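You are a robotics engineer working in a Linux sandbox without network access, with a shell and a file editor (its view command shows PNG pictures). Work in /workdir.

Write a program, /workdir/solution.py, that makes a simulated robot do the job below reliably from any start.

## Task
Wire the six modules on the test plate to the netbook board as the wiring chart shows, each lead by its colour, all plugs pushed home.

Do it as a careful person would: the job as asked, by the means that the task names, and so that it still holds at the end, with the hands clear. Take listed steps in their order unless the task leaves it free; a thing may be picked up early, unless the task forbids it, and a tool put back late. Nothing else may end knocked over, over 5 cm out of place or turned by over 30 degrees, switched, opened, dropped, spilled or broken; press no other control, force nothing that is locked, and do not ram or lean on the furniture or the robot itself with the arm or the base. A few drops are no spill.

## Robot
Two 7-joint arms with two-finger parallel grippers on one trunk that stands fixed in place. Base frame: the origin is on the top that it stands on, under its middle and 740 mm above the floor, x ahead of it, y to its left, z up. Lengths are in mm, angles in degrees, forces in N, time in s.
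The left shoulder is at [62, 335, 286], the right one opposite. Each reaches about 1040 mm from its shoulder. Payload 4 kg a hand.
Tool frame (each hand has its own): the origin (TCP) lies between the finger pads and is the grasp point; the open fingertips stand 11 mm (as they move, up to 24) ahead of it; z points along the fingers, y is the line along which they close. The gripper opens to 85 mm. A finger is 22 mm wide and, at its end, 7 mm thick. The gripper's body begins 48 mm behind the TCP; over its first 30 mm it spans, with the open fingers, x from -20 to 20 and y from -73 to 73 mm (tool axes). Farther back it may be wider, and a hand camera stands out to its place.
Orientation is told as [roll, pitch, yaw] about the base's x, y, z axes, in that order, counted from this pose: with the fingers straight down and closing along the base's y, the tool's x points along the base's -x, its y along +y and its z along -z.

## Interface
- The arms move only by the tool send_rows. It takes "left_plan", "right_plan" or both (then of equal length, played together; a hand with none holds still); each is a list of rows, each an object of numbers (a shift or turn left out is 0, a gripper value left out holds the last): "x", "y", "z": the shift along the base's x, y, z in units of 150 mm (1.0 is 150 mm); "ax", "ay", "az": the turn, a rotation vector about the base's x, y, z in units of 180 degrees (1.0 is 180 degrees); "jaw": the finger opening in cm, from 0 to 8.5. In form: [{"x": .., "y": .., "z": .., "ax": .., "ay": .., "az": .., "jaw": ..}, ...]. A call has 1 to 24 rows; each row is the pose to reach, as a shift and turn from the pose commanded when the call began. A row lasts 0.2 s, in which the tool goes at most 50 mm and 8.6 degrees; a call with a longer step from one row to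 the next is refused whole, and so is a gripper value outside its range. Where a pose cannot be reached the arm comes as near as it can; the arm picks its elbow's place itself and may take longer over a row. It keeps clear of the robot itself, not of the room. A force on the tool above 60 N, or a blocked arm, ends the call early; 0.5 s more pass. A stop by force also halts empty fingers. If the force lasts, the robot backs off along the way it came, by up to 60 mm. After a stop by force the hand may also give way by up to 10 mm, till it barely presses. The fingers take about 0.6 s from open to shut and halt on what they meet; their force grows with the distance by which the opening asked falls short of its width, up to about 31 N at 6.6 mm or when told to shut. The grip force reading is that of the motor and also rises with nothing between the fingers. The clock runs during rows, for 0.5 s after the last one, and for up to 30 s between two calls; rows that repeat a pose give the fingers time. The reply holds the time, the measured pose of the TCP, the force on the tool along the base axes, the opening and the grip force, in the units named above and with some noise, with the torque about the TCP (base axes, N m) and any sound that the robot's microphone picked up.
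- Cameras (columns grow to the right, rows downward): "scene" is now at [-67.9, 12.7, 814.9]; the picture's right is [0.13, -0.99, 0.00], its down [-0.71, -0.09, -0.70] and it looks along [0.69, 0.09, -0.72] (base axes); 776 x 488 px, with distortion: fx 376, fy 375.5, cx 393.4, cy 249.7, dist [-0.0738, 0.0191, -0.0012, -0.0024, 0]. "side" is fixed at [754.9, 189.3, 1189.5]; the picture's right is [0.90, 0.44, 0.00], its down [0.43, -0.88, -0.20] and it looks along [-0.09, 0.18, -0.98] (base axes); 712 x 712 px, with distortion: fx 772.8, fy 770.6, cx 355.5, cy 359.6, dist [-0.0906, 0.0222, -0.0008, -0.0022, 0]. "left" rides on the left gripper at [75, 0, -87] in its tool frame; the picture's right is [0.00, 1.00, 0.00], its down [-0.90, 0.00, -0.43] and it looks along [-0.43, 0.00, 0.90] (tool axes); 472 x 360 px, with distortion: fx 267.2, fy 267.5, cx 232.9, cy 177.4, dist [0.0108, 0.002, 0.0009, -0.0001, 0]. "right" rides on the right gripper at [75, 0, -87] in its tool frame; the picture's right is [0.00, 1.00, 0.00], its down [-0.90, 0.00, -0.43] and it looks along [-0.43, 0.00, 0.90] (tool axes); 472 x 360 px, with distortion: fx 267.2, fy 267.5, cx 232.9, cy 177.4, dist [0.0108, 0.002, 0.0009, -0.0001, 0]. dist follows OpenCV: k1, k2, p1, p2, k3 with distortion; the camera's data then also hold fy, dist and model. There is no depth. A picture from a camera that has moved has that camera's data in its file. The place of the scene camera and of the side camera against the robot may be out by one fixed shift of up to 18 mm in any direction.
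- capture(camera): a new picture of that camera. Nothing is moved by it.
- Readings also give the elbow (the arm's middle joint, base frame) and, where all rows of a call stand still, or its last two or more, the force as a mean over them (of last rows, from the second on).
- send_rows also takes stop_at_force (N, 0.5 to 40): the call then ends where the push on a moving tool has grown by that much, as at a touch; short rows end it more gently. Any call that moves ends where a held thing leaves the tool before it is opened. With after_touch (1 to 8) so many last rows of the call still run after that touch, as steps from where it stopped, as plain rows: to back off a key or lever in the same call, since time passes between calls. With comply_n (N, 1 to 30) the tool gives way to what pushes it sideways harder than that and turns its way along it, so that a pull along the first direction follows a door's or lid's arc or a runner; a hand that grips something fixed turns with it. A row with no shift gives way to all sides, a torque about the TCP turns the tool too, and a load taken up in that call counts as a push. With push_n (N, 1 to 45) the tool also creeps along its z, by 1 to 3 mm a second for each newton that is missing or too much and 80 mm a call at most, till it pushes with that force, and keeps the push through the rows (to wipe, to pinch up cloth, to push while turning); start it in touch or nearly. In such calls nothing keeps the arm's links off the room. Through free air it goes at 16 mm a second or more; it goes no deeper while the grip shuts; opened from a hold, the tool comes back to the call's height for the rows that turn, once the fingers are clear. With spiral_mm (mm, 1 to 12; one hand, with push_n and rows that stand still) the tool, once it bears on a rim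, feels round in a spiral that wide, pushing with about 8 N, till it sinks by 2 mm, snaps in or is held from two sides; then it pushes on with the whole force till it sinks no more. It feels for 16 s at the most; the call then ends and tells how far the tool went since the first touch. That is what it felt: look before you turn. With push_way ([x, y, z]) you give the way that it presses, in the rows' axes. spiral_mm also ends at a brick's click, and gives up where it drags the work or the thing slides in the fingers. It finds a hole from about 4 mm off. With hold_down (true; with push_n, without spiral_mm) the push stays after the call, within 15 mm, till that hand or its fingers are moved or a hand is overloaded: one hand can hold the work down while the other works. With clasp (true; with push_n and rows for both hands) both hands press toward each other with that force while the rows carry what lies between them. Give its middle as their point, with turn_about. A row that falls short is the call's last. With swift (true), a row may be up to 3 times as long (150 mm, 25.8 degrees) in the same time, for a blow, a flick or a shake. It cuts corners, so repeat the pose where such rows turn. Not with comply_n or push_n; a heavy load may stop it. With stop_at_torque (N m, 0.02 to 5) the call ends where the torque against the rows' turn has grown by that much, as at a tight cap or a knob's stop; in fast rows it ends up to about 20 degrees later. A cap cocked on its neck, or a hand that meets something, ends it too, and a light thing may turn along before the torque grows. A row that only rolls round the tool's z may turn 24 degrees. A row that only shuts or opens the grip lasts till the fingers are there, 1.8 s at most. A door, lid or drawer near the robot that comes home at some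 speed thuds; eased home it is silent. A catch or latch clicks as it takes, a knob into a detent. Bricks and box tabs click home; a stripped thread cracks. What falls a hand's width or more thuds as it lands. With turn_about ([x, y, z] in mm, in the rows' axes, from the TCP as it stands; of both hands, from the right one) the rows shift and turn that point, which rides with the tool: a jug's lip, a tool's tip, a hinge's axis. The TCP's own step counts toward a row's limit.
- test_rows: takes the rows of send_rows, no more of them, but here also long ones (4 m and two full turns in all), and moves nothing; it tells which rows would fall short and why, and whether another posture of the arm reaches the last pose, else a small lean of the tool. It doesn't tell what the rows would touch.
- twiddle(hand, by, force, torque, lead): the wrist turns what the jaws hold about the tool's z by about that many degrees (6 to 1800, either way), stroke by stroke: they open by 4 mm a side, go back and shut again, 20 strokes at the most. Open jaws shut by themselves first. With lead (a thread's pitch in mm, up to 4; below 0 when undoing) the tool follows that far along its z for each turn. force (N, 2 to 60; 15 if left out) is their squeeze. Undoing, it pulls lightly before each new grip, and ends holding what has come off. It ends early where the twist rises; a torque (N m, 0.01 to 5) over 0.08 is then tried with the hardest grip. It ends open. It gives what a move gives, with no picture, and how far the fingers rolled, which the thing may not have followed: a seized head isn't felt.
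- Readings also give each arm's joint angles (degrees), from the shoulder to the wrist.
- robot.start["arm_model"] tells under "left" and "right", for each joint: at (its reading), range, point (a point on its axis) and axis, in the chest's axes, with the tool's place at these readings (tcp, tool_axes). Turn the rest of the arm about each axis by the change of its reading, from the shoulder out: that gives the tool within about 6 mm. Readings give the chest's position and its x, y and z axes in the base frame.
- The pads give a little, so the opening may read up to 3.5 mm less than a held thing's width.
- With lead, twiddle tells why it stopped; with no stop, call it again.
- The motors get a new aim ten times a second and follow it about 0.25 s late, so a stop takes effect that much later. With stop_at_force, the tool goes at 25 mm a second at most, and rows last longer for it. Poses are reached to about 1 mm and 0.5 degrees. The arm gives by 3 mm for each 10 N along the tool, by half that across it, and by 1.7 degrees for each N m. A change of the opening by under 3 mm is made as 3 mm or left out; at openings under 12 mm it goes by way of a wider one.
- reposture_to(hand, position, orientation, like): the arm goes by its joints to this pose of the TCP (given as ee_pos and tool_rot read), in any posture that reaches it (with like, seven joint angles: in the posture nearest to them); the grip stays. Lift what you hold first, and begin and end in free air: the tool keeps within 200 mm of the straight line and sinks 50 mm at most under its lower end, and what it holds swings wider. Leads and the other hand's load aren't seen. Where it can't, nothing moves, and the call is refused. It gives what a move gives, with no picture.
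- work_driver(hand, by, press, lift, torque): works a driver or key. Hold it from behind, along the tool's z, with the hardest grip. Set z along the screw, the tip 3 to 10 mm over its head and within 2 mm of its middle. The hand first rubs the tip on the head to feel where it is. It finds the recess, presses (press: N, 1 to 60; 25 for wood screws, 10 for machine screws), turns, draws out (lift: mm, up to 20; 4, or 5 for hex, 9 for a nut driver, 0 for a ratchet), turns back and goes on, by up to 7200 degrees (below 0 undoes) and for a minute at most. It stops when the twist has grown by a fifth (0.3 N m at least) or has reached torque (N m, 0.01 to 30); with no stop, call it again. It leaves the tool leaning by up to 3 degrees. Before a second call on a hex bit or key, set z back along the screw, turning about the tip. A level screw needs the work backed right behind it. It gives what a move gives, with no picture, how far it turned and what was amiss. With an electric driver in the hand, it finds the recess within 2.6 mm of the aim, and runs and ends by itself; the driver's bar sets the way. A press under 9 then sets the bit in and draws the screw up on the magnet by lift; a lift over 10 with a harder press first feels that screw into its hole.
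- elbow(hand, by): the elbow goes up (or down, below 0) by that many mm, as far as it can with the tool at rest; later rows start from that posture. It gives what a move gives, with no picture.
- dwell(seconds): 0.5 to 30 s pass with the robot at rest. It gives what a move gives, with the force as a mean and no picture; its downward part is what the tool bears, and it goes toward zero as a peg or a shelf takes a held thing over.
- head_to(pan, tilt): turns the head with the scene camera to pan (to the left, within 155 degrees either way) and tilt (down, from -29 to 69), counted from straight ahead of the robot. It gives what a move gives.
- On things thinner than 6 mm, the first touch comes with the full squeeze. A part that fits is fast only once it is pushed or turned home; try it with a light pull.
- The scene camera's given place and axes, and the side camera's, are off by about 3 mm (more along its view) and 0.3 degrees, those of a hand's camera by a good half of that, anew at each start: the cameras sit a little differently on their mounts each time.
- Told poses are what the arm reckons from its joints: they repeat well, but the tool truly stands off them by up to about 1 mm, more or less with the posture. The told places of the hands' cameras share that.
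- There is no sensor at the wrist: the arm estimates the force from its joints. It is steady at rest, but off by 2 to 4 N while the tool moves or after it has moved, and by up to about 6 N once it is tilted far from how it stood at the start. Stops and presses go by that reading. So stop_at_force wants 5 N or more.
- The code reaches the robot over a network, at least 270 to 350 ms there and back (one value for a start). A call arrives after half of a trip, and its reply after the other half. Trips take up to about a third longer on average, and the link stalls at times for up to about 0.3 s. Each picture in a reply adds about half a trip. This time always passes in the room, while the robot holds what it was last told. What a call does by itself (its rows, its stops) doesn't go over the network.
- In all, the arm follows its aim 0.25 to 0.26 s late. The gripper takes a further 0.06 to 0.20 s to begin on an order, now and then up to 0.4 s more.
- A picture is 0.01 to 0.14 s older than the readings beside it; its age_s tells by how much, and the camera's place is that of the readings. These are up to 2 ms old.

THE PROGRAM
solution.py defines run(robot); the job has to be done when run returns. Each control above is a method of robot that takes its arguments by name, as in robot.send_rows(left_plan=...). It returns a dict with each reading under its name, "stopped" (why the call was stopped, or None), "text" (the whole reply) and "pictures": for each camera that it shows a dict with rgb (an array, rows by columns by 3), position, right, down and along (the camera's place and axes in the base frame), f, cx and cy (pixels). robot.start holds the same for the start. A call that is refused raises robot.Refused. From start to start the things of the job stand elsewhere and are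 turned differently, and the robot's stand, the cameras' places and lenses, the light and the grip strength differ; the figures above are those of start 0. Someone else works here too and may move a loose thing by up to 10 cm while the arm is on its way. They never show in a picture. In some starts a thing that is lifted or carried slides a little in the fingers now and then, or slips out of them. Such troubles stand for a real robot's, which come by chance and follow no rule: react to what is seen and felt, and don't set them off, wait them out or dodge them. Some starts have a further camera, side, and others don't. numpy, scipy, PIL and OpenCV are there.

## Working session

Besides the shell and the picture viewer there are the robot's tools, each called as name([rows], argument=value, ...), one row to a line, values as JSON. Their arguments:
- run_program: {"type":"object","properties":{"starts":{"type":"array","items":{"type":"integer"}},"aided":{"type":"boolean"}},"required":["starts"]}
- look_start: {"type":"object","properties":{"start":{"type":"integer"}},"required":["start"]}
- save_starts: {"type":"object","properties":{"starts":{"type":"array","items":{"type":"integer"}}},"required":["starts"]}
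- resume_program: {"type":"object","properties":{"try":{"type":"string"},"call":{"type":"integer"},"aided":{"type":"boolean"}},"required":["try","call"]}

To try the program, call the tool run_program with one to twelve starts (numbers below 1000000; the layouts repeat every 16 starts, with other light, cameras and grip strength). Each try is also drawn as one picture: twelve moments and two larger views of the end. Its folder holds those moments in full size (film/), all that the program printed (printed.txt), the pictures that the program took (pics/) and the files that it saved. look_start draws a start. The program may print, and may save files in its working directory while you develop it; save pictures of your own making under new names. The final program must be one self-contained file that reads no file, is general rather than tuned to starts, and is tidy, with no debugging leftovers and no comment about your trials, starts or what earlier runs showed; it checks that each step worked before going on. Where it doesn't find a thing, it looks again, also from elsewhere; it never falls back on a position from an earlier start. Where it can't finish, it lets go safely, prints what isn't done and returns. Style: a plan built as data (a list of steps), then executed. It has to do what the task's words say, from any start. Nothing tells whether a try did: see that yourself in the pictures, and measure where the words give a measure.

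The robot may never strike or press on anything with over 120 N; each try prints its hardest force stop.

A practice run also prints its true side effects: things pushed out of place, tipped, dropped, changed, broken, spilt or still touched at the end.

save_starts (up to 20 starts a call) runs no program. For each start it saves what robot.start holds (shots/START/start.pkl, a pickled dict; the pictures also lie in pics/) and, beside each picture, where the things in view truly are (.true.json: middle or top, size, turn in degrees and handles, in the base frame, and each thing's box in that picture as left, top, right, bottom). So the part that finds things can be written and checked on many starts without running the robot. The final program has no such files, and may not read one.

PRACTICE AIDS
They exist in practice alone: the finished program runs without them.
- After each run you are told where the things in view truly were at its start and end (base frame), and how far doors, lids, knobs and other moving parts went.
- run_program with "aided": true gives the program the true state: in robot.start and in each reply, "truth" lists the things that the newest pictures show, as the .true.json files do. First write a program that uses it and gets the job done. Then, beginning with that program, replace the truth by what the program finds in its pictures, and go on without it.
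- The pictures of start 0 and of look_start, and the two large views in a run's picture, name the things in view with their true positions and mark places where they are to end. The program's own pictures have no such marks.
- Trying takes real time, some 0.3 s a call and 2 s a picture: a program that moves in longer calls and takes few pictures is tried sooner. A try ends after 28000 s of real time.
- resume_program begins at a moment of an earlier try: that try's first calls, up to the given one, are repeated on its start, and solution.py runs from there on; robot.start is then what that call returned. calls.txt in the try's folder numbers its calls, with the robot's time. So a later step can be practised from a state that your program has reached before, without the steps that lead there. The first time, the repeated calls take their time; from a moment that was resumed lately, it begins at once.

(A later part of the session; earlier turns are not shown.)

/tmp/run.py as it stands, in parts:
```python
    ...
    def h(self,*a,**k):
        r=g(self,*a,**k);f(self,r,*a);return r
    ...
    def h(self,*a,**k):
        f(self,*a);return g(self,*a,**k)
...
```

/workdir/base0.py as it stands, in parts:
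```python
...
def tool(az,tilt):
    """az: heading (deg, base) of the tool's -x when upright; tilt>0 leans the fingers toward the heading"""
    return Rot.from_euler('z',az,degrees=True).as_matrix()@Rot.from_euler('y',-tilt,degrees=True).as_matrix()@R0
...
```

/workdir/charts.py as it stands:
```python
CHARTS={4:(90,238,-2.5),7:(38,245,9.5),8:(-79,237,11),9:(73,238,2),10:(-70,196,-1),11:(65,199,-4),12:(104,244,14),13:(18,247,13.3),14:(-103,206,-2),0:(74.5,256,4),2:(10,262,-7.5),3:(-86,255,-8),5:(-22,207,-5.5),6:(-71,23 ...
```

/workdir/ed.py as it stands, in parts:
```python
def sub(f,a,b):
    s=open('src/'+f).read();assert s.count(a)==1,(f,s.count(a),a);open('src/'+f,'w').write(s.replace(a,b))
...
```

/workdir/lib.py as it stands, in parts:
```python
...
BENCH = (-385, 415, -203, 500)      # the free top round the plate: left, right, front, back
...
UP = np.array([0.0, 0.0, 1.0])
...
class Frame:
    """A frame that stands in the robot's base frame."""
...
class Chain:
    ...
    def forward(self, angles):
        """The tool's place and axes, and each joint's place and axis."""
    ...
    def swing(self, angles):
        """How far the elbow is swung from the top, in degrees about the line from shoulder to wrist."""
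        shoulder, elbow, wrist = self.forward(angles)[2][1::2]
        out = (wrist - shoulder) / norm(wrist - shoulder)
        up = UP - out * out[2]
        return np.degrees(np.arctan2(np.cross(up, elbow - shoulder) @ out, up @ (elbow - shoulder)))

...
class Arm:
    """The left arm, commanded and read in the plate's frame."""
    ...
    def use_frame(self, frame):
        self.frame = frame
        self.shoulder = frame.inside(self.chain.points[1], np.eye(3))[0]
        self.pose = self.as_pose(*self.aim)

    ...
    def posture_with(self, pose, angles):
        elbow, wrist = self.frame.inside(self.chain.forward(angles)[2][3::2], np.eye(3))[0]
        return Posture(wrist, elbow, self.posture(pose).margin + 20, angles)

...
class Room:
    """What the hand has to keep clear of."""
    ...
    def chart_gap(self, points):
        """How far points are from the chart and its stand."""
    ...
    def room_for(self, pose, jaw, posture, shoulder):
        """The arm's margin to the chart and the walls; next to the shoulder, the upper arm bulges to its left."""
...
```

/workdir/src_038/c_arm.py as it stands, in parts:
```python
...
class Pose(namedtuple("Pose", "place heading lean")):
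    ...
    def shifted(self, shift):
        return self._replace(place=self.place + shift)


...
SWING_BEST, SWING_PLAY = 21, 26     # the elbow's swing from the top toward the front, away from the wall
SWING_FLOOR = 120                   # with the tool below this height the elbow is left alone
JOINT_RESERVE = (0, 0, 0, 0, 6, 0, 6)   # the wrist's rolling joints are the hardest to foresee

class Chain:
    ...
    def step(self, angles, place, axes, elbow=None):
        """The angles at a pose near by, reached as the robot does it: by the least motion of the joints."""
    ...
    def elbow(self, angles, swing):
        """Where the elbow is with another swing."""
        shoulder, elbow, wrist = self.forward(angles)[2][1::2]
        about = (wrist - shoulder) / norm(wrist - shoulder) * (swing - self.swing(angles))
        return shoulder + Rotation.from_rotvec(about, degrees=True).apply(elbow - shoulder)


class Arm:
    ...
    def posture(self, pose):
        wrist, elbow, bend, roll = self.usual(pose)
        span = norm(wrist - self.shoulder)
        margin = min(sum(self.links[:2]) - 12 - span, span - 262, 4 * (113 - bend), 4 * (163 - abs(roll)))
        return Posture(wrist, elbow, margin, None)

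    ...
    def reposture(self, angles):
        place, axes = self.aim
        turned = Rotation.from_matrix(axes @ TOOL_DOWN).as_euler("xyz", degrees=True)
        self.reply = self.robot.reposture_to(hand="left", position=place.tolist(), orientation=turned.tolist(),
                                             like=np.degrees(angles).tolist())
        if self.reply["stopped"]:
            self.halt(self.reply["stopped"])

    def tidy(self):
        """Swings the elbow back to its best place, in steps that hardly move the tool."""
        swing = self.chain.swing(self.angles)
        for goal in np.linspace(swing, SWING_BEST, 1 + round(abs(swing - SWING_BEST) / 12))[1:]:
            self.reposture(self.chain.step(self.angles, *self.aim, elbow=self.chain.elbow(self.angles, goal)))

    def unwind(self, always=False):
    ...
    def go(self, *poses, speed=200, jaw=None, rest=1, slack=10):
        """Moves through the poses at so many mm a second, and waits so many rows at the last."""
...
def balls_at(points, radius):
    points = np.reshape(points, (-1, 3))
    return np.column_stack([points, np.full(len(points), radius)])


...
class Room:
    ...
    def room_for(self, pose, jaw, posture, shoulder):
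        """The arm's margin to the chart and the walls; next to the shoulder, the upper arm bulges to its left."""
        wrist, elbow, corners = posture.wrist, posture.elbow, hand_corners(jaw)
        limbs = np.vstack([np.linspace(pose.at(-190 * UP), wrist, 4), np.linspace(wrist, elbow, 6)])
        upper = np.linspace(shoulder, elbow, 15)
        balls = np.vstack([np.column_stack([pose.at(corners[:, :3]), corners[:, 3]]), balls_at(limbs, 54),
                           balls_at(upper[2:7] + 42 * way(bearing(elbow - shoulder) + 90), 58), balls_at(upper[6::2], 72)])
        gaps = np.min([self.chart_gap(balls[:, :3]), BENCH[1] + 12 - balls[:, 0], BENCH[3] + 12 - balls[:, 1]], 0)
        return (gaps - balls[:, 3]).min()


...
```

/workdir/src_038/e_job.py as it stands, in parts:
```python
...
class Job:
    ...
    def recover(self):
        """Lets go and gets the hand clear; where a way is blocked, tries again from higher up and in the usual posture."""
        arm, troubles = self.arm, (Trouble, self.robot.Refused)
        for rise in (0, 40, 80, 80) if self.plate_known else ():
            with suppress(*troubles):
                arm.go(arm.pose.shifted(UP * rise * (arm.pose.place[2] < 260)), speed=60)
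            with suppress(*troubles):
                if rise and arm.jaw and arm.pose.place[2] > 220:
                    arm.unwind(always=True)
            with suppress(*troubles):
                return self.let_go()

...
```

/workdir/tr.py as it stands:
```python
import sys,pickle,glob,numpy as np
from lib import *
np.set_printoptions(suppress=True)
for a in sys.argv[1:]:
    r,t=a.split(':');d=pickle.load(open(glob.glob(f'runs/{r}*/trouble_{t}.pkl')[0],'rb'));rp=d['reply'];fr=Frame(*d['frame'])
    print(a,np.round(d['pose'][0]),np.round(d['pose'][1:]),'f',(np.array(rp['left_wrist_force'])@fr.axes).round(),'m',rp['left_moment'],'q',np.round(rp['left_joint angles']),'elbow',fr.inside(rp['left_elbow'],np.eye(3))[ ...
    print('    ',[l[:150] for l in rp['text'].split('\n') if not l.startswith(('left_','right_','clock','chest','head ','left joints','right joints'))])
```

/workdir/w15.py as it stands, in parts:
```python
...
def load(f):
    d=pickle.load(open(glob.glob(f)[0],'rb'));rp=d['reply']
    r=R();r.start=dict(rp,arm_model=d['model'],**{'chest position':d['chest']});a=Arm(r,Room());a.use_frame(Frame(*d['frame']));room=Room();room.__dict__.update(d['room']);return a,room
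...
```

View /workdir/runs/038_start508/film.png

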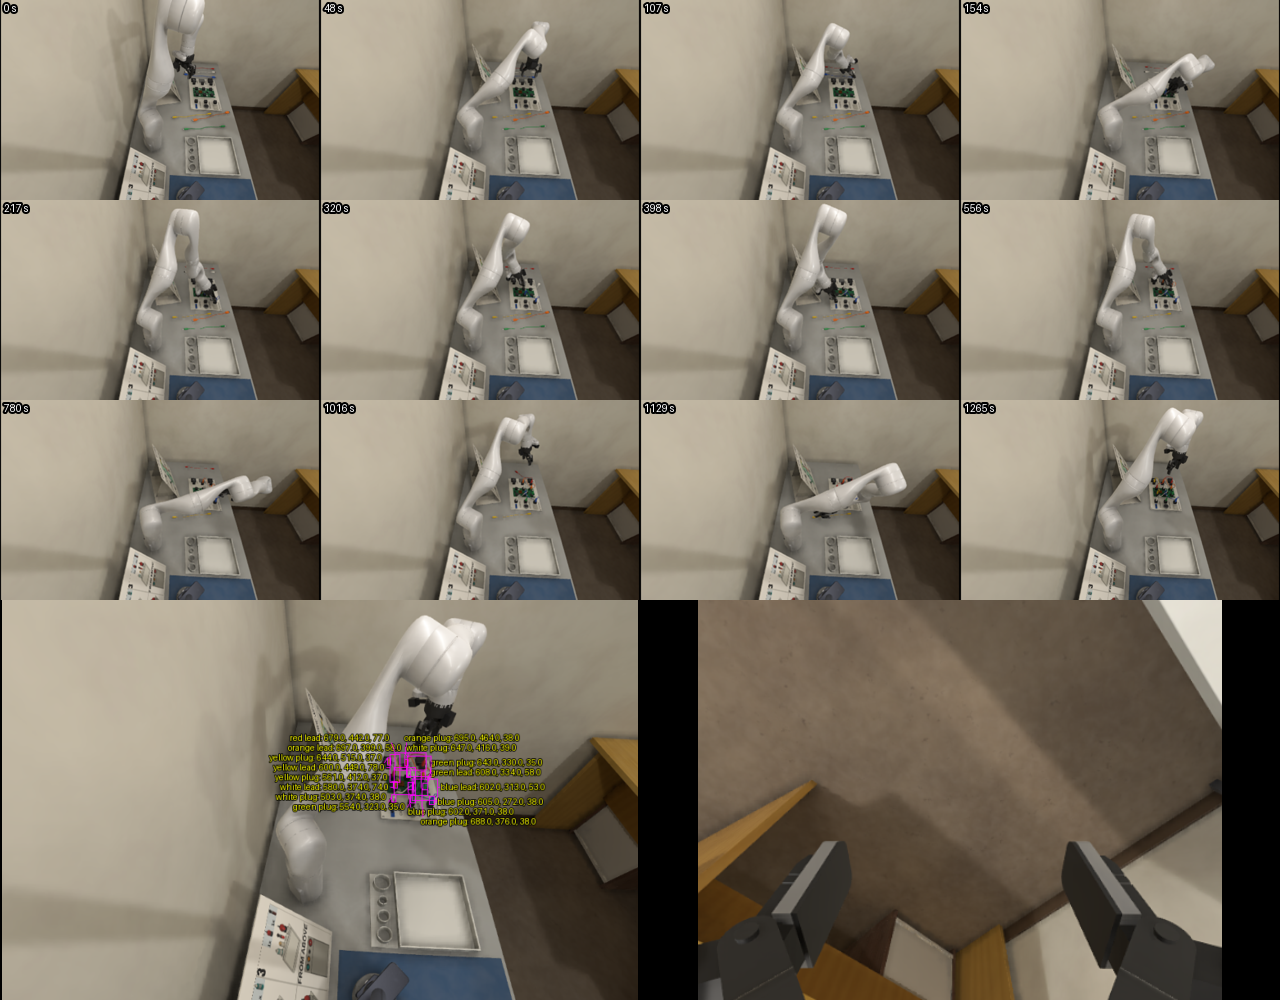

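```bash
cd /workdir; cat w14.py; python3 tr.py 038_start508:866; cat w8.py | head -30; grep -n "8[456][0-9]\.[0-9]" runs/038_start508/calls.txt | cut -c1-120 | head -20
```

```text
import sys,pickle,glob,numpy as np
from lib import *
np.set_printoptions(suppress=True)
class R: pass
for f in sorted(glob.glob('runs/03[57]*/trouble_*.pkl')):
    d=pickle.load(open(f,'rb'));rp=d['reply']
    if d['room']['chart'] is None: continue
    r=R();r.start=dict(rp,arm_model=d['model'],**{'chest position':d['chest']});a=Arm(r,Room());a.use_frame(Frame(*d['frame']));room=Room();room.__dict__.update(d['room'])
    g=room.room_for(a.pose,int(a.gap),a.posture_with(a.pose,a.angles),a.shoulder)
    if 'leant' in rp['text'] or g<3: print(f[5:],round(g),[l[9:50] for l in rp['text'].split('\n') if l.startswith('the left')])
038_start508:866 [ 323. -117.   32.] [118. -58.] f [-0.  2. -0.] m [-0.21, -0.14, 0.24] q [-32.  83. -27.  40. -43.  26.  90.] elbow [-35. 268. 340.] chart [103. 242.  15.] seated {'C', 'DRIVE', 'CAMERA', 'E', 'SPEAKER', 'TOUCHPAD', 'D', 'F'}
     ['the left upper arm leant on something, up to 18 N']
from sim import *
def mk(n):
    r=Fake(n);J=Sim(r);arm=J.arm;arm.use_frame(Frame((624.49,394.13,-.2),turn('z',45.06)))
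    J.room.wiring=W={'red': ('CHARGER', 'B'), 'orange': ('DRIVE', 'F'), 'yellow': ('FAN', 'A'), 'green': ('SPEAKER', 'E'), 'blue': ('TOUCHPAD', 'C'), 'white': ('CAMERA','D')}
    J.plugs={c:[lying(a,bearing(a-b),J.kind(c)),lying(b,bearing(b-a),J.kind(c))] for c,(a,b) in LAY[n].items()};J.room.chart=np.array(CHARTS[n],float);J.note_leads();return J
if __name__=='__main__':
  for n,done,c in ((12,[],'orange'),(12,['blue','white'],'orange'),(12,['blue'],'white'),(10,['blue'],'white'),(4,['orange','blue'],'white')):
    J=mk(n);W=J.room.wiring
    J.room.seated={s for d in done for s in W[d]};[J.room.lying.pop(d) for d in done]
    P=J.planner(c);g=plain_grip('flat',32);print('==',n,done,c)
    for s in W[c]: print('  entries',s,{sl:[(e.heading,round(float(x),1)) for x,e in P.entries(s,plain_grip('flat',sl))] for sl in SLANTS})
    R=sorted([(x+P.picking_up(l),x,l) for x,l in P.trails(g) if x<9],key=lambda t:t[0])[:4]
    for t,x,l in R:
        pl=landing(l);s,=set(W[c])-{l.entry.socket};x2,ch=P.second(pl,l.entry.socket,s)
        print('  ',l.entry,l.trail,round(t,1),'lay',round(x,1),'second',round(x2,1),ch and (ch[0].slant,round(wrap(ch[0].pose.heading-pl.heading-180)),ch[0].jaw,ch[1].heading),pl.middle.round())
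363:363 843.4 s send_rows
364:364 843.7 s capture
365:365 845.5 s send_rows
366:366 845.8 s capture
367:367 864.5 s send_rows
368:368 866.0 s send_rows
369:369 867.2 s send_rows
370:370 869.3 s send_rows
```

```bash
cd /workdir; cat > w18.py <<'EOF'
import sys,pickle,glob,numpy as np
from lib import *
np.set_printoptions(suppress=True)
class R: pass
for f in sorted(glob.glob('runs/03[578]*/trouble_*.pkl')):
    d=pickle.load(open(f,'rb'));rp=d['reply']
    if d['room']['chart'] is None: continue
    if 'leant' not in rp['text']: continue
    r=R();r.start=dict(rp,arm_model=d['model'],**{'chest position':d['chest']});a=Arm(r,Room());a.use_frame(Frame(*d['frame']));room=Room();room.__dict__.update(d['room'])
    P=a.posture_with(a.pose,a.angles);g=room.room_for(a.pose,int(a.gap),P,a.shoulder)
    up=np.linspace(a.shoulder,P.elbow,41);gs=room.chart_gap(up);i=gs.argmin()
    e=np.eye(3);grad=np.array([room.chart_gap(up[i:i+1]+e[k])[0]-gs[i] for k in range(3)])
    hinges=a.chain.forward(a.angles)[3]@a.frame.axes
    ax=hinges[2];h4=hinges[3];h2=hinges[1]
    ang=lambda h:round(np.degrees(np.arctan2(np.cross(h,-grad)@ax,h@-grad)))
    print(f[5:],round(g),'share',i/40,'axis gap',gs[i].round(),'dir vs J2',ang(h2),'vs J4',ang(h4),'sw',round(a.chain.swing(a.angles)),[l[9:50] for l in rp['text'].split('\n') if l.startswith('the left')])
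EOF
python3 w18.py | cut -c1-170; ls runs/038_start508/film | head -20
```

```text
037_start401/trouble_798.pkl -1 share 0.4 axis gap 127.0 dir vs J2 -67 vs J4 -78 sw 8 ['forearm leant on something, up to 5 N']
037_start403/trouble_1574.pkl -17 share 0.35 axis gap 109.0 dir vs J2 -75 vs J4 -12 sw -54 ['upper arm leant on something, up to 37 N']
037_start406/trouble_603.pkl -8 share 0.175 axis gap 124.0 dir vs J2 -114 vs J4 -89 sw -18 ['upper arm leant on something, up to 80 N']
037_start407/trouble_2263.pkl -13 share 0.375 axis gap 164.0 dir vs J2 -114 vs J4 -67 sw -38 ['upper arm leant on something, up to 29 N']
037_start407/trouble_2303.pkl -13 share 0.35 axis gap 173.0 dir vs J2 -114 vs J4 -63 sw -38 ['upper arm leant on something, up to 47 N']
037_start407/trouble_2817.pkl 9 share 0.425 axis gap 150.0 dir vs J2 -104 vs J4 -97 sw -7 ['forearm leant on something, up to 23 N']
037_start407/trouble_942.pkl -8 share 0.3 axis gap 192.0 dir vs J2 -113 vs J4 -87 sw -18 ['upper arm leant on something, up to 73 N']
037_start410/trouble_3526.pkl -12 share 0.15 axis gap 153.0 dir vs J2 -117 vs J4 -65 sw -30 ['upper arm leant on something, up to 131 N']
038_start508/trouble_866.pkl 5 share 0.7 axis gap 76.0 dir vs J2 -57 vs J4 -30 sw -29 ['upper arm leant on something, up to 18 N']
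00_0s.png
01_48s.png
02_107s.png
03_154s.png
04_217s.png
05_320s.png
06_398s.png
07_556s.png
08_780s.png
09_1016s.png
10_1129s.png
11_1265s.png
```

```bash
cd /workdir; for s in 504 507; do echo "#### $s"; grep -h "^\[" runs/038_start$s/log.txt; awk '/== wire/{n++} n>=1 && n<=3' runs/038_start$s/log.txt | grep -v "^Trying" | cut -c1-170 | head -42; done
```

```text
#### 504
[-79.5 239.5  11. ]
== wire the blue lead 58.1
   fit 2 blue [ 245.6 -112.5    5.8] [-72.    6.4   6.2] 0.039
   fit 2 blue [ 245.3 -112.1    7.1] [-80.9 -18.2  69. ] 0.1
   grip at [ 246. -112.    4.] h 128 slant 32 jaw 39 t 118.4
   carry to [ 19. 122. 221.] 90
   insert Entry(socket='C', heading=90) t 191.7 gap 17.1
   push 3.3 [-0.  1. 11.] [-31.6  -0.5] True True
TROUBLE 208.4 move < move < travel < view_from < look_near < trailing_end [-32. -57. 125.] 90 32 gap 26.7
t=213.4 [-31.4 -68.3 160.1] h90 l32 e[0. 0. 0.] f[-0.  1.  1.] g26.7 q567[ 175 -118 -135] sw24  left hand out of reach, approached as far as the arm can: row 3 (row 3: jo
t=215.5 [-33.1 -67.4 170.9] h90 l31 e[0. 0. 0.] f[0. 0. 1.] g26.7 q567[ 174 -118 -134] sw24  left hand out of reach, approached as far as the arm can: row 2 (row 2: joint
t=237.4 [-34.  -66.3 183. ] h90 l31 e[0. 0. 0.] f[ 1. -0.  2.] g26.7 q567[ 174 -118 -134] sw25  left hand out of reach, approached as far as the arm can: row 2 (row 2: jo
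t=264.2 [-34.7 -65.7 188.8] h90 l31 e[0. 0. 0.] f[1. 1. 0.] g26.7 q567[ 174 -118 -133] sw25  left hand out of reach, approached as far as the arm can: row 1 (row 1: joint
TROUBLE 264.2 move < move < travel < view_from < look_near < trailing_end [-35. -66. 189.] 90 31 gap 26.7
   fit 2 blue [ 27.3 183.8   4.8] [62.5  2.6 -2.7] 0.03
   fit 2 blue [ 26.8 182.8   5.2] [ 64.7 -18.5  86.3] 0.368
   grip at [ 27. 184.   4.] h 243 slant 44 jaw 31 t 325.9
   insert Entry(socket='TOUCHPAD', heading=270) t 352.7 gap 16.7
   push 9.6 [-0. -0. 13.] [-99.2 -71.9] True True
== wire the white lead 378.2
   fit 2 white [261.3 -55.6   6.1] [-72.2  -6.6   4.1] 0.066
   fit 2 white [261.  -55.5   7.2] [-72.   -7.3  42.4] 0.077
   grip at [261. -56.   4.] h 118 slant 38 jaw 35 t 402.7
   carry to [ 118. -103.  220.] 270
   insert Entry(socket='D', heading=270) t 449.7 gap 16.7
   push 8.9 [-1.  1.  9.] [32.6 -0.4] True True
   fit 2 white [ 112.7 -167.7    6. ] [-38.5   0.3   1.8] 0.076
   fit 2 white [ 111.6 -167.     6.4] [-38.3  -0.3  88.7] 0.476
   grip at [ 113. -168.    4.] h 142 slant 38 jaw 31 t 480.8
   insert Entry(socket='CAMERA', heading=270) t 504.1 gap 17.1
   push 9.8 [ 1.  0. 12.] [-99.7  71.4] True True
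== wire the orange lead 528.0
   fit 2 orange [-257.   112.7    5.7] [78.1  0.6 -0.4] 0.03
   fit 2 orange [-257.2  111.8    5.7] [ 79.  -18.5  91.3] 0.399
   grip at [-257.  113.    4.] h 258 slant 44 jaw 31 t 563.8
   carry to [196. -94. 219.] 270
   insert Entry(socket='DRIVE', heading=270) t 599.5 gap 16.7
   push 9.6 [ 2. -2. 16.] [100.2  -0.5] True True
   fit 2 orange [ 192.2 -157.5    6.1] [-29.7   3.5   1.7] 0.032
   fit 2 orange [ 191.3 -157.1    6.3] [-30.6 -15.3  88.9] 0.334
   grip at [ 192. -158.    4.] h 150 slant 38 jaw 31 t 644.8
   insert Entry(socket='F', heading=270) t 679.5 gap 17.1
   push 10.0 [ 0.  0. 10.] [ 32.1 -58.7] True True
#### 507
[ 64.5 199.5  -4.5]
== wire the blue lead 59.2
   fit 2 blue [ 210.  -116.9    4.6] [-88.9   6.6   4.1] 0.045
   fit 2 blue [ 210.  -116.2    5.1] [-91.7 -12.9  94.3] 0.428
   grip at [ 210. -117.    4.] h 91 slant 32 jaw 31 t 107.3
   carry to [ 64.  96. 221.] 90
   insert Entry(socket='C', heading=90) t 142.4 gap 17.3
   push 7.0 [-1. -1. 13.] [-31.8  -0.4] True True
   fit 2 blue [ 62.5 160.2   5.6] [33.4 -1.7 -0.9] 0.035
   fit 2 blue [ 61.9 159.9   6. ] [33.4 -0.9 94.8] 0.368
   grip at [ 62. 160.   4.] h 213 slant 38 jaw 31 t 182.5
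   insert Entry(socket='TOUCHPAD', heading=270) t 205.0 gap 17.3
   push 9.9 [ 1. -1. 10.] [-100.7  -72.3] True True
== wire the white lead 225.9
   fit 2 white [ 253.  -151.     5.4] [-89.6   3.3   1.6] 0.106
   fit 2 white [ 253.  -152.6    5.4] [-88.7   7.3  88.4] 0.562
   grip at [ 253. -151.    4.] h 100 slant 32 jaw 35 t 252.8
   carry to [ 118. -104.  221.] 270
   insert Entry(socket='D', heading=270) t 288.0 gap 16.7
   push 8.4 [-1. -0. 12.] [31.4 -0.3] True True
   fit 1 white [150.7  36.5  14. ] [ 1.9 -2.5  2.3] 0.352
   fit 1 white [ 138.1 -130.3   14. ] [-12.5   2.6   0.3] 0.152
   fit 1 white [ 113.4 -109.2   14. ] [-180.9   -0.2   96.2] 0.427
   fit 1 white [ 150.7 -109.1   14. ] [ 1.2  0.  83.9] 0.573
   fit 2 white [ 141.3 -132.6    7. ] [-12.3  -0.1   0.8] 0.084
   fit 2 white [ 140.  -132.5    7.4] [-12.3  -1.2  89.9] 0.466
TROUBLE 326.2 chosen < second_end < wire < carry_out [ 110. -162.  103.] 173 -25 gap 85.1
   fit 1 white [ 138.5 -130.2   14.1] [-12.    1.9  -0.7] 0.122
   fit 1 white [150.9  36.5  13.9] [-0.6 -3.6  1.6] 0.352
   fit 2 white [ 141.3 -132.7    7.1] [-11.9  -0.4  -2.2] 0.086
   fit 2 white [ 140.  -132.7    8.6] [-11.4  -3.   82.8] 0.4
TROUBLE 350.5 chosen < second_end < wire < carry_out [ 106. -139.  111.] 173 -25 gap 85.1
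   fit 1 white [ 138.  -130.8   14. ] [-12.1   3.4   1. ] 0.133
   fit 1 white [149.9  36.8  14. ] [-1.  -2.1  2.4] 0.382
   lay anew
t=392.1 [ 31.8  18.3 103.6] h270 l32 e[-0.2 -0.5 -0.1] f[-1. -1. -1.] g16.7 q567[-65  55 -63] sw17  heard: pop
   carry to [ -54. -104.  221.] 270
   insert Entry(socket='D', heading=270) t 406.4 gap 16.7
   push 10.6 [-1.  1. 14.] [31.8  0.4] True True
TROUBLE 433.3 second_end < wire < carry_out [ 32.  58. 117.] 270 33 gap 26.8
   fit 2 white [ -53.  -166.6    7.1] [-144.     6.2   -4.9] 0.079
   fit 2 white [ -54.8 -168.1    9. ] [-143.4    5.5   82. ] 0.371
   grip at [ -53. -167.    4.] h 46 slant 38 jaw 35 t 455.6
```

```bash
cd /workdir; grep -h "^\[" runs/038_start506/log.txt; awk '/== wire/{n++} n>=2 && n<=4' runs/038_start506/log.txt | grep -v "^Trying" | cut -c1-230 | head -62; grep -B3 -A3 "TROUBLE" runs/038_start503/log.txt | cut -c1-200
```

```text
[-70.5 198.5  -1. ]
== wire the white lead 247.3
   fit 2 white [ 262.9 -148.3    5.7] [-89.4   5.    2.6] 0.109
   fit 2 white [ 262.9 -148.5    6.8] [-92.5 -11.1  51.8] 0.143
   grip at [ 263. -148.    4.] h 111 slant 38 jaw 39 t 275.7
   carry to [ 118. -103.  220.] 270
t=299.1 [223.1 -57.  225.4] h109 l-39 e[0. 0. 0.] f[-0. -2. -0.] g0.0 q567[-66  66  75] sw27 stopped in row 6 (left hand): the held thing left the tool; the commanded pose is now the measured one heard: thud stopped in row 6 (left
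TROUBLE 299.1 halt < go < go < steer < move < move [223. -57. 225.] 109 -39 gap 0.0
   fit 2 white [264.2 103.4   6.5] [79.1 -1.3 -3.7] 0.068
   fit 2 white [264.1 103.6   7.4] [ 79.4  -3.  128.6] 0.1
   grip at [264. 103.   4.] h 229 slant 32 jaw 43 t 332.7
   carry to [ 118. -104.  221.] 270
   insert Entry(socket='D', heading=270) t 369.9 gap 16.7
   push -4.4 [-1.  1. 16.] [32.3  0.5] False False
   push -4.0 [-1.  2. 15.] [31.2 -0.7] False False
   push -4.1 [-2.  1. 18.] [33.8 -3.1] False False
   push -3.7 [-1.  1. 15.] [31.2  0.5] False False
   push -3.4 [-1.  1. 14.] [34.8 -5.3] False False
   push 10.2 [-1. -0. 39.] [33.5 -0.1] True False
   caught? False
   aside Pose(place=array([ 283.31773379, -140.        ,   25.2465914 ]), heading=180, lean=-58)
   carry to [  33. -140.  300.] 180
TROUBLE 486.1 insert < h < seat_first < first_end < wire < carry_out [ 283. -140.   75.] 180 -58 gap 26.8
   fit 2 white [ 302.5 -138.     7.6] [ 6.   5.7 -0.7] 0.116
   fit 2 white [ 304.1 -137.9    8.4] [ 3.6 31.  88.2] 0.469
   grip at [ 302. -138.    5.] h 176 slant 32 jaw 35 t 511.6
   carry to [ 118. -104.  221.] 270
   insert Entry(socket='D', heading=270) t 550.8 gap 17.3
   push 11.0 [ 1. -2. 25.] [31.8 -1.8] True True
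   fit 2 white [  80.5 -148.4    8.6] [-20.1  -7.1  48.7] 0.159
   fit 2 white [  79.  -150.9   10.8] [-21.9  -1.6  90.9] 0.108
   grip at [  79. -151.    8.] h 158 slant 38 jaw 23 t 597.9
   insert Entry(socket='CAMERA', heading=180) t 623.4 gap 8.8
   push 9.2 [ 2. -0. 13.] [-101.2   71.2] True True
== wire the orange lead 648.0
   fit 2 orange [-249.7  140.5    5.1] [92.9  0.5 -1.8] 0.038
   fit 2 orange [-249.7  139.7    4.9] [ 93.6 -18.7  83.1] 0.421
   grip at [-250.  141.    4.] h 263 slant 44 jaw 35 t 678.3
   carry to [196. -94. 219.] 270
   insert Entry(socket='DRIVE', heading=270) t 708.6 gap 17.3
   push 10.2 [-1.  2. 18.] [100.3  -0.2] True True
   fit 2 orange [ 187.8 -160.7    6.1] [-32.1   0.7   2.2] 0.034
   fit 2 orange [ 186.9 -160.2    6.9] [-32.4  -1.1  88.1] 0.395
   grip at [ 188. -161.    4.] h 148 slant 38 jaw 31 t 747.7
   insert Entry(socket='F', heading=270) t 775.0 gap 17.3
   push 8.5 [-0. -1.  8.] [ 31.7 -58.6] True True
== wire the green lead 800.0
   fit 2 green [-298.1  -13.9    5.5] [-88.6   3.    4.2] 0.097
   grip at [-298.  -14.    6.] h 81 slant 65 jaw 29 t 840.4
   aside Pose(place=array([-300.        ,   89.38777606,   29.60018777]), heading=270, lean=-25)
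   carry to [-300. -161.  305.] 270
TROUBLE 904.9 chosen < seat_first < first_end < wire < carry_out [-300.   89.   80.] 270 -25 gap 20.9
   fit 2 green [-299.6   99.5    8.4] [92.   6.2 -3.5] 0.09
   grip at [-300.  100.    6.] h 272 slant 32 jaw 25 t 980.0
   carry to [-217.  -62.  226.] 225
   insert Entry(socket='SPEAKER', heading=225) t 1030.9 gap 10.8
   push 5.0 [-1.  2. 39.] [-99.4  -0.1] True False
   caught? True
   push 11.7 [ 1. -2. 14.] [-100.2   -1.1] True True
   fit 2 green [-264.9 -101.6    4.6] [-162.2   14.5   -0. ] 0.077
   grip at [-265. -102.    6.] h 18 slant 44 jaw 25 t 1102.0
   insert Entry(socket='E', heading=60) t 1128.7 gap 10.8
   push 13.3 [-0.  0. 13.] [-31.5 -57.7] True True
   grip at [-209. -149.    6.] h 88 slant 44 jaw 25 t 1040.5
   carry to [240.  90. 220.] 300
Trying to wire the yellow lead: it found no way there; nothing moved
TROUBLE 1072.7 _answer < call < reposture < tidy < tidy < steer [-206.  -99.  127.] 88 -40 gap 10.9
   fit 2 yellow [-196.8  139.7    5.9] [85.5  4.7 -2.2] 0.045
   grip at [-197.  140.    6.] h 276 slant 44 jaw 29 t 1185.4
   carry to [240.  90. 220.] 300
```

```bash
cd /workdir; cat > /tmp/p.py <<'EOF'
from ed import *
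sub('c_arm.py','balls_at(upper[6::2], 72)])','balls_at(upper[6::2], 72)])')
sub('c_arm.py','''        gaps = np.min([self.chart_gap(balls[:, :3]), BENCH[1] + 12 - balls[:, 0], BENCH[3] + 12 - balls[:, 1]], 0)
        return (gaps - balls[:, 3]).min()''','''        gaps = np.min([self.chart_gap(balls[:, :3]), BENCH[1] + 12 - balls[:, 0], BENCH[3] + 12 - balls[:, 1]], 0)
        return (gaps - balls[:, 3]).min()''')
sub('c_arm.py','balls_at(upper[6::2], 72)])','balls_at(upper[6::2], 90)])')
sub('c_arm.py','JOINT_RESERVE = (0, 0, 0, 0, 6, 0, 6)   #','JOINT_RESERVE = (0, 0, 0, 0, 20, 0, 6)  #')
sub('c_arm.py','''        """Swings the elbow back to its best place, in steps that hardly move the tool."""
        swing = self.chain.swing(self.angles)
        for goal in np.linspace(swing, SWING_BEST, 1 + round(abs(swing - SWING_BEST) / 12))[1:]:
            self.reposture(self.chain.step(self.angles, *self.aim, elbow=self.chain.elbow(self.angles, goal)))
''','''        """Swings the elbow back to its best place as far as the robot will, in steps that hardly move the tool."""
        swing = self.chain.swing(self.angles)
        with suppress(self.robot.Refused):
            for goal in np.linspace(swing, SWING_BEST, 1 + round(abs(swing - SWING_BEST) / 12))[1:]:
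                self.reposture(self.chain.step(self.angles, *self.aim, elbow=self.chain.elbow(self.angles, goal)))
''')
sub('e_job.py','''                arm.go(arm.pose.shifted(UP * rise * (arm.pose.place[2] < 260)), speed=60)
''','''                higher = arm.pose.shifted(UP * rise * (arm.pose.place[2] < 260))
                arm.go(higher._replace(lean=higher.lean * (1 - rise / 200)), speed=60)
''')
sub('e_job.py','tries again from higher up and in the usual posture.','tries again from higher up, more upright, and in the usual posture.')
EOF
python3 /tmp/p.py; ./build.sh /dev/null; sed -i 's/12:(104,244,14)/12:(103,242.5,14.75)/' charts.py
export OMP_NUM_THREADS=1; nohup python3 sim.py 0 12 10 8 0 1 2 3 4 > /tmp/sa.txt 2>&1 &
nohup python3 sim.py 0 11 14 7 9 13 15 5 6 > /tmp/sb.txt 2>&1 &
sleep 575; cat /tmp/sa.txt /tmp/sb.txt | cut -c1-260
```

```text
12 ok 472s cpu 246 ['bwogry'] 
10 ok 549s cpu 224 ['bwogry', 'green:the hand has'] 
11 ok 488s cpu 212 ['bwogry'] 
14 ok 473s cpu 228 ['bwogry'] 
```

```bash
cd /workdir; cat /tmp/sa.txt /tmp/sb.txt | cut -c1-260; ps aux | grep "sim.py" | grep -v grep | cut -c1-60,150-220; grep -n "upper\[6::2\]\|^JOINT_RESERVE\|suppress(self.robot.Refused)\|1 - rise" src/*.py | cut -c1-170
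```

```text
12 ok 472s cpu 246 ['bwogry'] 
10 ok 549s cpu 224 ['bwogry', 'green:the hand has'] 
8 ok 483s cpu 280 ['bwogry'] 
0 ok 459s cpu 253 ['bwogry'] 
11 ok 488s cpu 212 ['bwogry'] 
14 ok 473s cpu 228 ['bwogry'] 
7 ok 485s cpu 214 ['bwogry'] 
9 ok 480s cpu 269 ['bwogry'] 
agent    11894 98.8  2.8 433936 117448 ?       R    21:57  1.py 0 12 10 8 0 1 2 3 4
agent    11895 98.6  2.8 434104 117408 ?       R    21:57  1.py 0 11 14 7 9 13 15 5 6
src/c_arm.py:41:JOINT_RESERVE = (0, 0, 0, 0, 20, 0, 6)  # the wrist's rolling joints are the hardest to foresee
src/c_arm.py:176:        with suppress(self.robot.Refused):
src/c_arm.py:453:                           balls_at(upper[2:7] + 42 * way(bearing(elbow - shoulder) + 90), 58), balls_at(upper[6::2], 90)])
src/e_job.py:83:                arm.go(higher._replace(lean=higher.lean * (1 - rise / 200)), speed=60)
```

```bash
cd /workdir; cat > lint.py <<'EOF'
import ast,re,collections
src=open('lib.py').read();t=ast.parse(src)
words=collections.Counter(re.findall(r'\w+',src))
for n in ast.walk(t):
    if isinstance(n,(ast.FunctionDef,ast.ClassDef)) and words[n.name]<2 and n.name not in('run','__init__'): print('unused def',n.name)
    if isinstance(n,(ast.Import,ast.ImportFrom)):
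        for a in n.names:
            if words[a.asname or a.name]<2: print('unused import',a.name)
    if isinstance(n,ast.FunctionDef):
        loads={x.id for x in ast.walk(n) if isinstance(x,ast.Name) and isinstance(x.ctx,ast.Load)}
        for a in n.args.args:
            if a.arg not in loads and a.arg!='self': print('unused arg',n.name,a.arg)
        for x in ast.walk(n):
            if isinstance(x,ast.Name) and isinstance(x.ctx,ast.Store) and x.id not in loads and x.id!='_': print('unused var',n.name,x.id)
for n in t.body:
    if isinstance(n,ast.Assign):
        for x in ast.walk(n.targets[0]):
            if isinstance(x,ast.Name) and words[x.id]<2: print('unused const',x.id)
L=src.split('\n');print(len(L),'lines; over 120:',sum(len(l)>120 for l in L),'over 130:',sum(len(l)>130 for l in L))
EOF
python3 lint.py; awk 'length>125{print FILENAME":"FNR": "length}' src/*.py | tr '\n' ' '; sleep 500; cat /tmp/sa.txt /tmp/sb.txt | cut -c1-200
```

```text
1742 lines; over 120: 39 over 130: 5
src/c_arm.py:248: 133 src/c_arm.py:410: 126 src/d_job.py:135: 135 src/d_job.py:140: 138 src/d_job.py:191: 126 src/e_job.py:8: 130 src/e_job.py:27: 127 src/e_job.py:78: 138 src/e_job.py:129: 130 src/e_job.py:188: 128 src/e_job.py:278: 126 src/e_job.py:312: 132 src/e_job.py:314: 127 src/e_job.py:401: 128 src/e_job.py:444: 129 12 ok 472s cpu 246 ['bwogry'] 
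10 ok 549s cpu 224 ['bwogry', 'green:the hand has'] 
8 ok 483s cpu 280 ['bwogry'] 
0 ok 459s cpu 253 ['bwogry'] 
1 ok 469s cpu 222 ['obwgry'] 
2 ok 462s cpu 222 ['obwgry'] 
11 ok 488s cpu 212 ['bwogry'] 
14 ok 473s cpu 228 ['bwogry'] 
7 ok 485s cpu 214 ['bwogry'] 
9 ok 480s cpu 269 ['bwogry'] 
13 ok 477s cpu 221 ['bwogry'] 
15 ok 479s cpu 218 ['bwogry'] 
5 ok 478s cpu 217 ['bwogry'] 
```

```bash
cd /workdir; cat /tmp/sa.txt /tmp/sb.txt | cut -c1-200; pgrep -f sim.py; awk 'length>120{print FILENAME":"FNR":"$0}' src/*.py | sed 's/src\///'
```

```text
12 ok 472s cpu 246 ['bwogry'] 
10 ok 549s cpu 224 ['bwogry', 'green:the hand has'] 
8 ok 483s cpu 280 ['bwogry'] 
0 ok 459s cpu 253 ['bwogry'] 
1 ok 469s cpu 222 ['obwgry'] 
2 ok 462s cpu 222 ['obwgry'] 
3 ok 475s cpu 207 ['obwgry'] 
11 ok 488s cpu 212 ['bwogry'] 
14 ok 473s cpu 228 ['bwogry'] 
7 ok 485s cpu 214 ['bwogry'] 
9 ok 480s cpu 269 ['bwogry'] 
13 ok 477s cpu 221 ['bwogry'] 
15 ok 479s cpu 218 ['bwogry'] 
5 ok 478s cpu 217 ['bwogry'] 
6 ok 474s cpu 212 ['bwogry'] 
11894
c_arm.py:79:        """By how many degrees the joints stay off their ends, and the upper arm off the vertical, where it would flip."""
c_arm.py:104:        self.reply, self.snapped, self.popped = robot.start, False, False     # whether a plug was heard going in, or out
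c_arm.py:248:        path = [self.pose] * int((roll + 6) / 7) + list(between([self.pose, *(poses or [self.pose])], speed / 5, min(speed / 22, 8)))
c_arm.py:410:        return (abs(share[..., 0] - 0.5) < 0.5) & (abs(across) < CHART_SIZE[0] / 2 + 6) & (up < CHART_SIZE[1] + 6) & (up > -6)
c_arm.py:453:                           balls_at(upper[2:7] + 42 * way(bearing(elbow - shoulder) + 90), 58), balls_at(upper[6::2], 90)])
c_arm.py:467:        """How far a pose is from the end of the reach, chart and walls, bench, hard things, cables and the joints' ends."""
c_arm.py:503:                    state = stage, index, round(posture.angles[4] / np.pi)      # the wrist may arrive flipped either way
d_job.py:38:    chord = pose.at(grip.middle) + back * (BODY / 2 + RELIEF) - mouth(socket) * [1, 1, 0] - UP * (SEATED + BODY / 2 + RELIEF)
d_job.py:128:        for x, y, heading in product((-340, -300, -260, -220, 220, 260, 300, 340), range(-140, 261, 40), range(0, 360, 30)):
d_job.py:135:            cost += max(25 - self.room.gap_at(course[:4], self.colour), 0) / 2 + max(15 - self.room.gap_at(course, self.colour), 0) / 8
d_job.py:137:            path = [down.shifted(UP * up - back * way(heading)) for back, up in ((250, 275), (130, 140), (30, 15), (0, 0))]
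d_job.py:140:                options.append((cost + self.cost(path, grip.width + 14, self.hard) + norm(plug.middle - self.arm.pose.place) / 300, path))
d_job.py:185:                crossing = max(25 - level_gap(tall, mouth(socket) + np.outer(np.arange(20, 150, 10), way(trail))), 0) / 4
d_job.py:191:                    options += [(cost + (overshoot == 0), Lay(entry, trail, overshoot)) for overshoot in (30, 0) if space > 2]
d_job.py:203:        strays = [plug._replace(middle=plug.middle + side * way(plug.heading + 90)) for side in (10, -10) if cost < np.inf]
e_job.py:7:SEARCH_LINES, SEARCH_WIDTH = (0, 2, -2, 4, -4, 6, -6, 8), 4.5   # where the tip feels for the hole, off the socket's middle
e_job.py:8:PIVOT = 1.4                                                     # degrees that a plug has turned in the fingers, per mm at its tip
e_job.py:14:INSPECTION_VIEWS = ((15, 270, 15), (0, 270, 5), (0, 90, 5), (-15, 90, 15))     # the y that is looked at, heading and lean
e_job.py:27:        self.free_ends, self.laid_anew = {}, set()      # where a loose plug of a lead should be; leads that were trailed twice
e_job.py:41:        """Goes to a pose by a clear way, under the first rule that leaves one; a choice is a list of poses to pass near.
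e_job.py:47:            for path in Router(arm, self.room, arm.jaw if jaw is None else jaw, allowed).ways(swerve + vias, target, then):
e_job.py:68:            while arm.gap > 1.5 and (router.margins(pose.shifted(-UP * 10), arm.posture(pose))[:4] > [0, 5, 12, 12]).all():
e_job.py:78:        """Lets go and gets the hand clear; where a way is blocked, tries again from higher up, more upright, and in the usual posture."""
e_job.py:102:            pose, = self.handiest([pose.shifted(reach * way(100 * self.attempt) + UP * reach / 3)] for reach in (24, -24, 0))
e_job.py:129:                 for x, heading, lean in ((-50, 270, -15), (50, 270, 5), (0, 270, 30), (0, 180, -15), (-30, 90, 0), (0, 180, 15))]
e_job.py:187:            [Pose.viewing(plug.middle, distance, grip.pose.heading + swing, lean, -2).shifted(side * way(plug.heading + 90))
e_job.py:188:             for side in (35, -35)] for distance in (200, 235) for swing in (0, 25, -25) for lean in (grip.pose.lean, -42, -25))
e_job.py:199:        fits = [fit_plug(views, colour, kind, guess._replace(roll=roll)) for roll in ((0, 90) if kind == "flat" else (0,))]
e_job.py:205:        return plug._replace(middle=plug.middle - UP * (1 - raised) * (plug.middle[2] - rest), pitch=raised * plug.pitch)
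e_job.py:278:        """Pushes the held plug home; if it sticks half way, takes it afresh and pushes again; if that fails, lifts it off."""
e_job.py:312:        grip, entry = chosen((cost + (grip.slant - SLANTS[0]) / 10 + (wrap(entry.heading - cable_heading) / 40) ** 2, (grip, entry))
e_job.py:314:        pose = plan.upright(grip, mouth(socket) + UP * (SEATED - SOCKET_TOP - BODY / 2 - SHAPES[plan.kind].tip), entry.heading)
e_job.py:338:            return off_bench(pose) and (away(pose) < 30 or level_gap(in_reach, pose.place + 30 * way(pose.heading)) > 45)
e_job.py:344:        self.move(target, [[lifted, over], [lifted, middle, over]], speed=150, rules=(over_cables, off_bench), then=path[1:])
e_job.py:401:            plugs = [plug for plug in self.look_near(place, colour) if 45 < norm((plug.middle - mouth(first))[:2]) < CABLE + 45]
e_job.py:410:        """Takes the first end out and trails the lead again; if the cable may be round a finger, lays it aside instead."""
e_job.py:444:        """Takes the held plug from the bench to its socket, or puts it back, and keeps the cable from the first socket slack."""
f_run.py:18:    """Flat plugs leave the hand the least choice, so they go first, in the easiest order; then the rest, front to back."""
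f_run.py:23:    colours = sorted(job.room.wiring, key=lambda colour: [SOCKETS[name].y for name in reversed(job.room.wiring[colour])])
```

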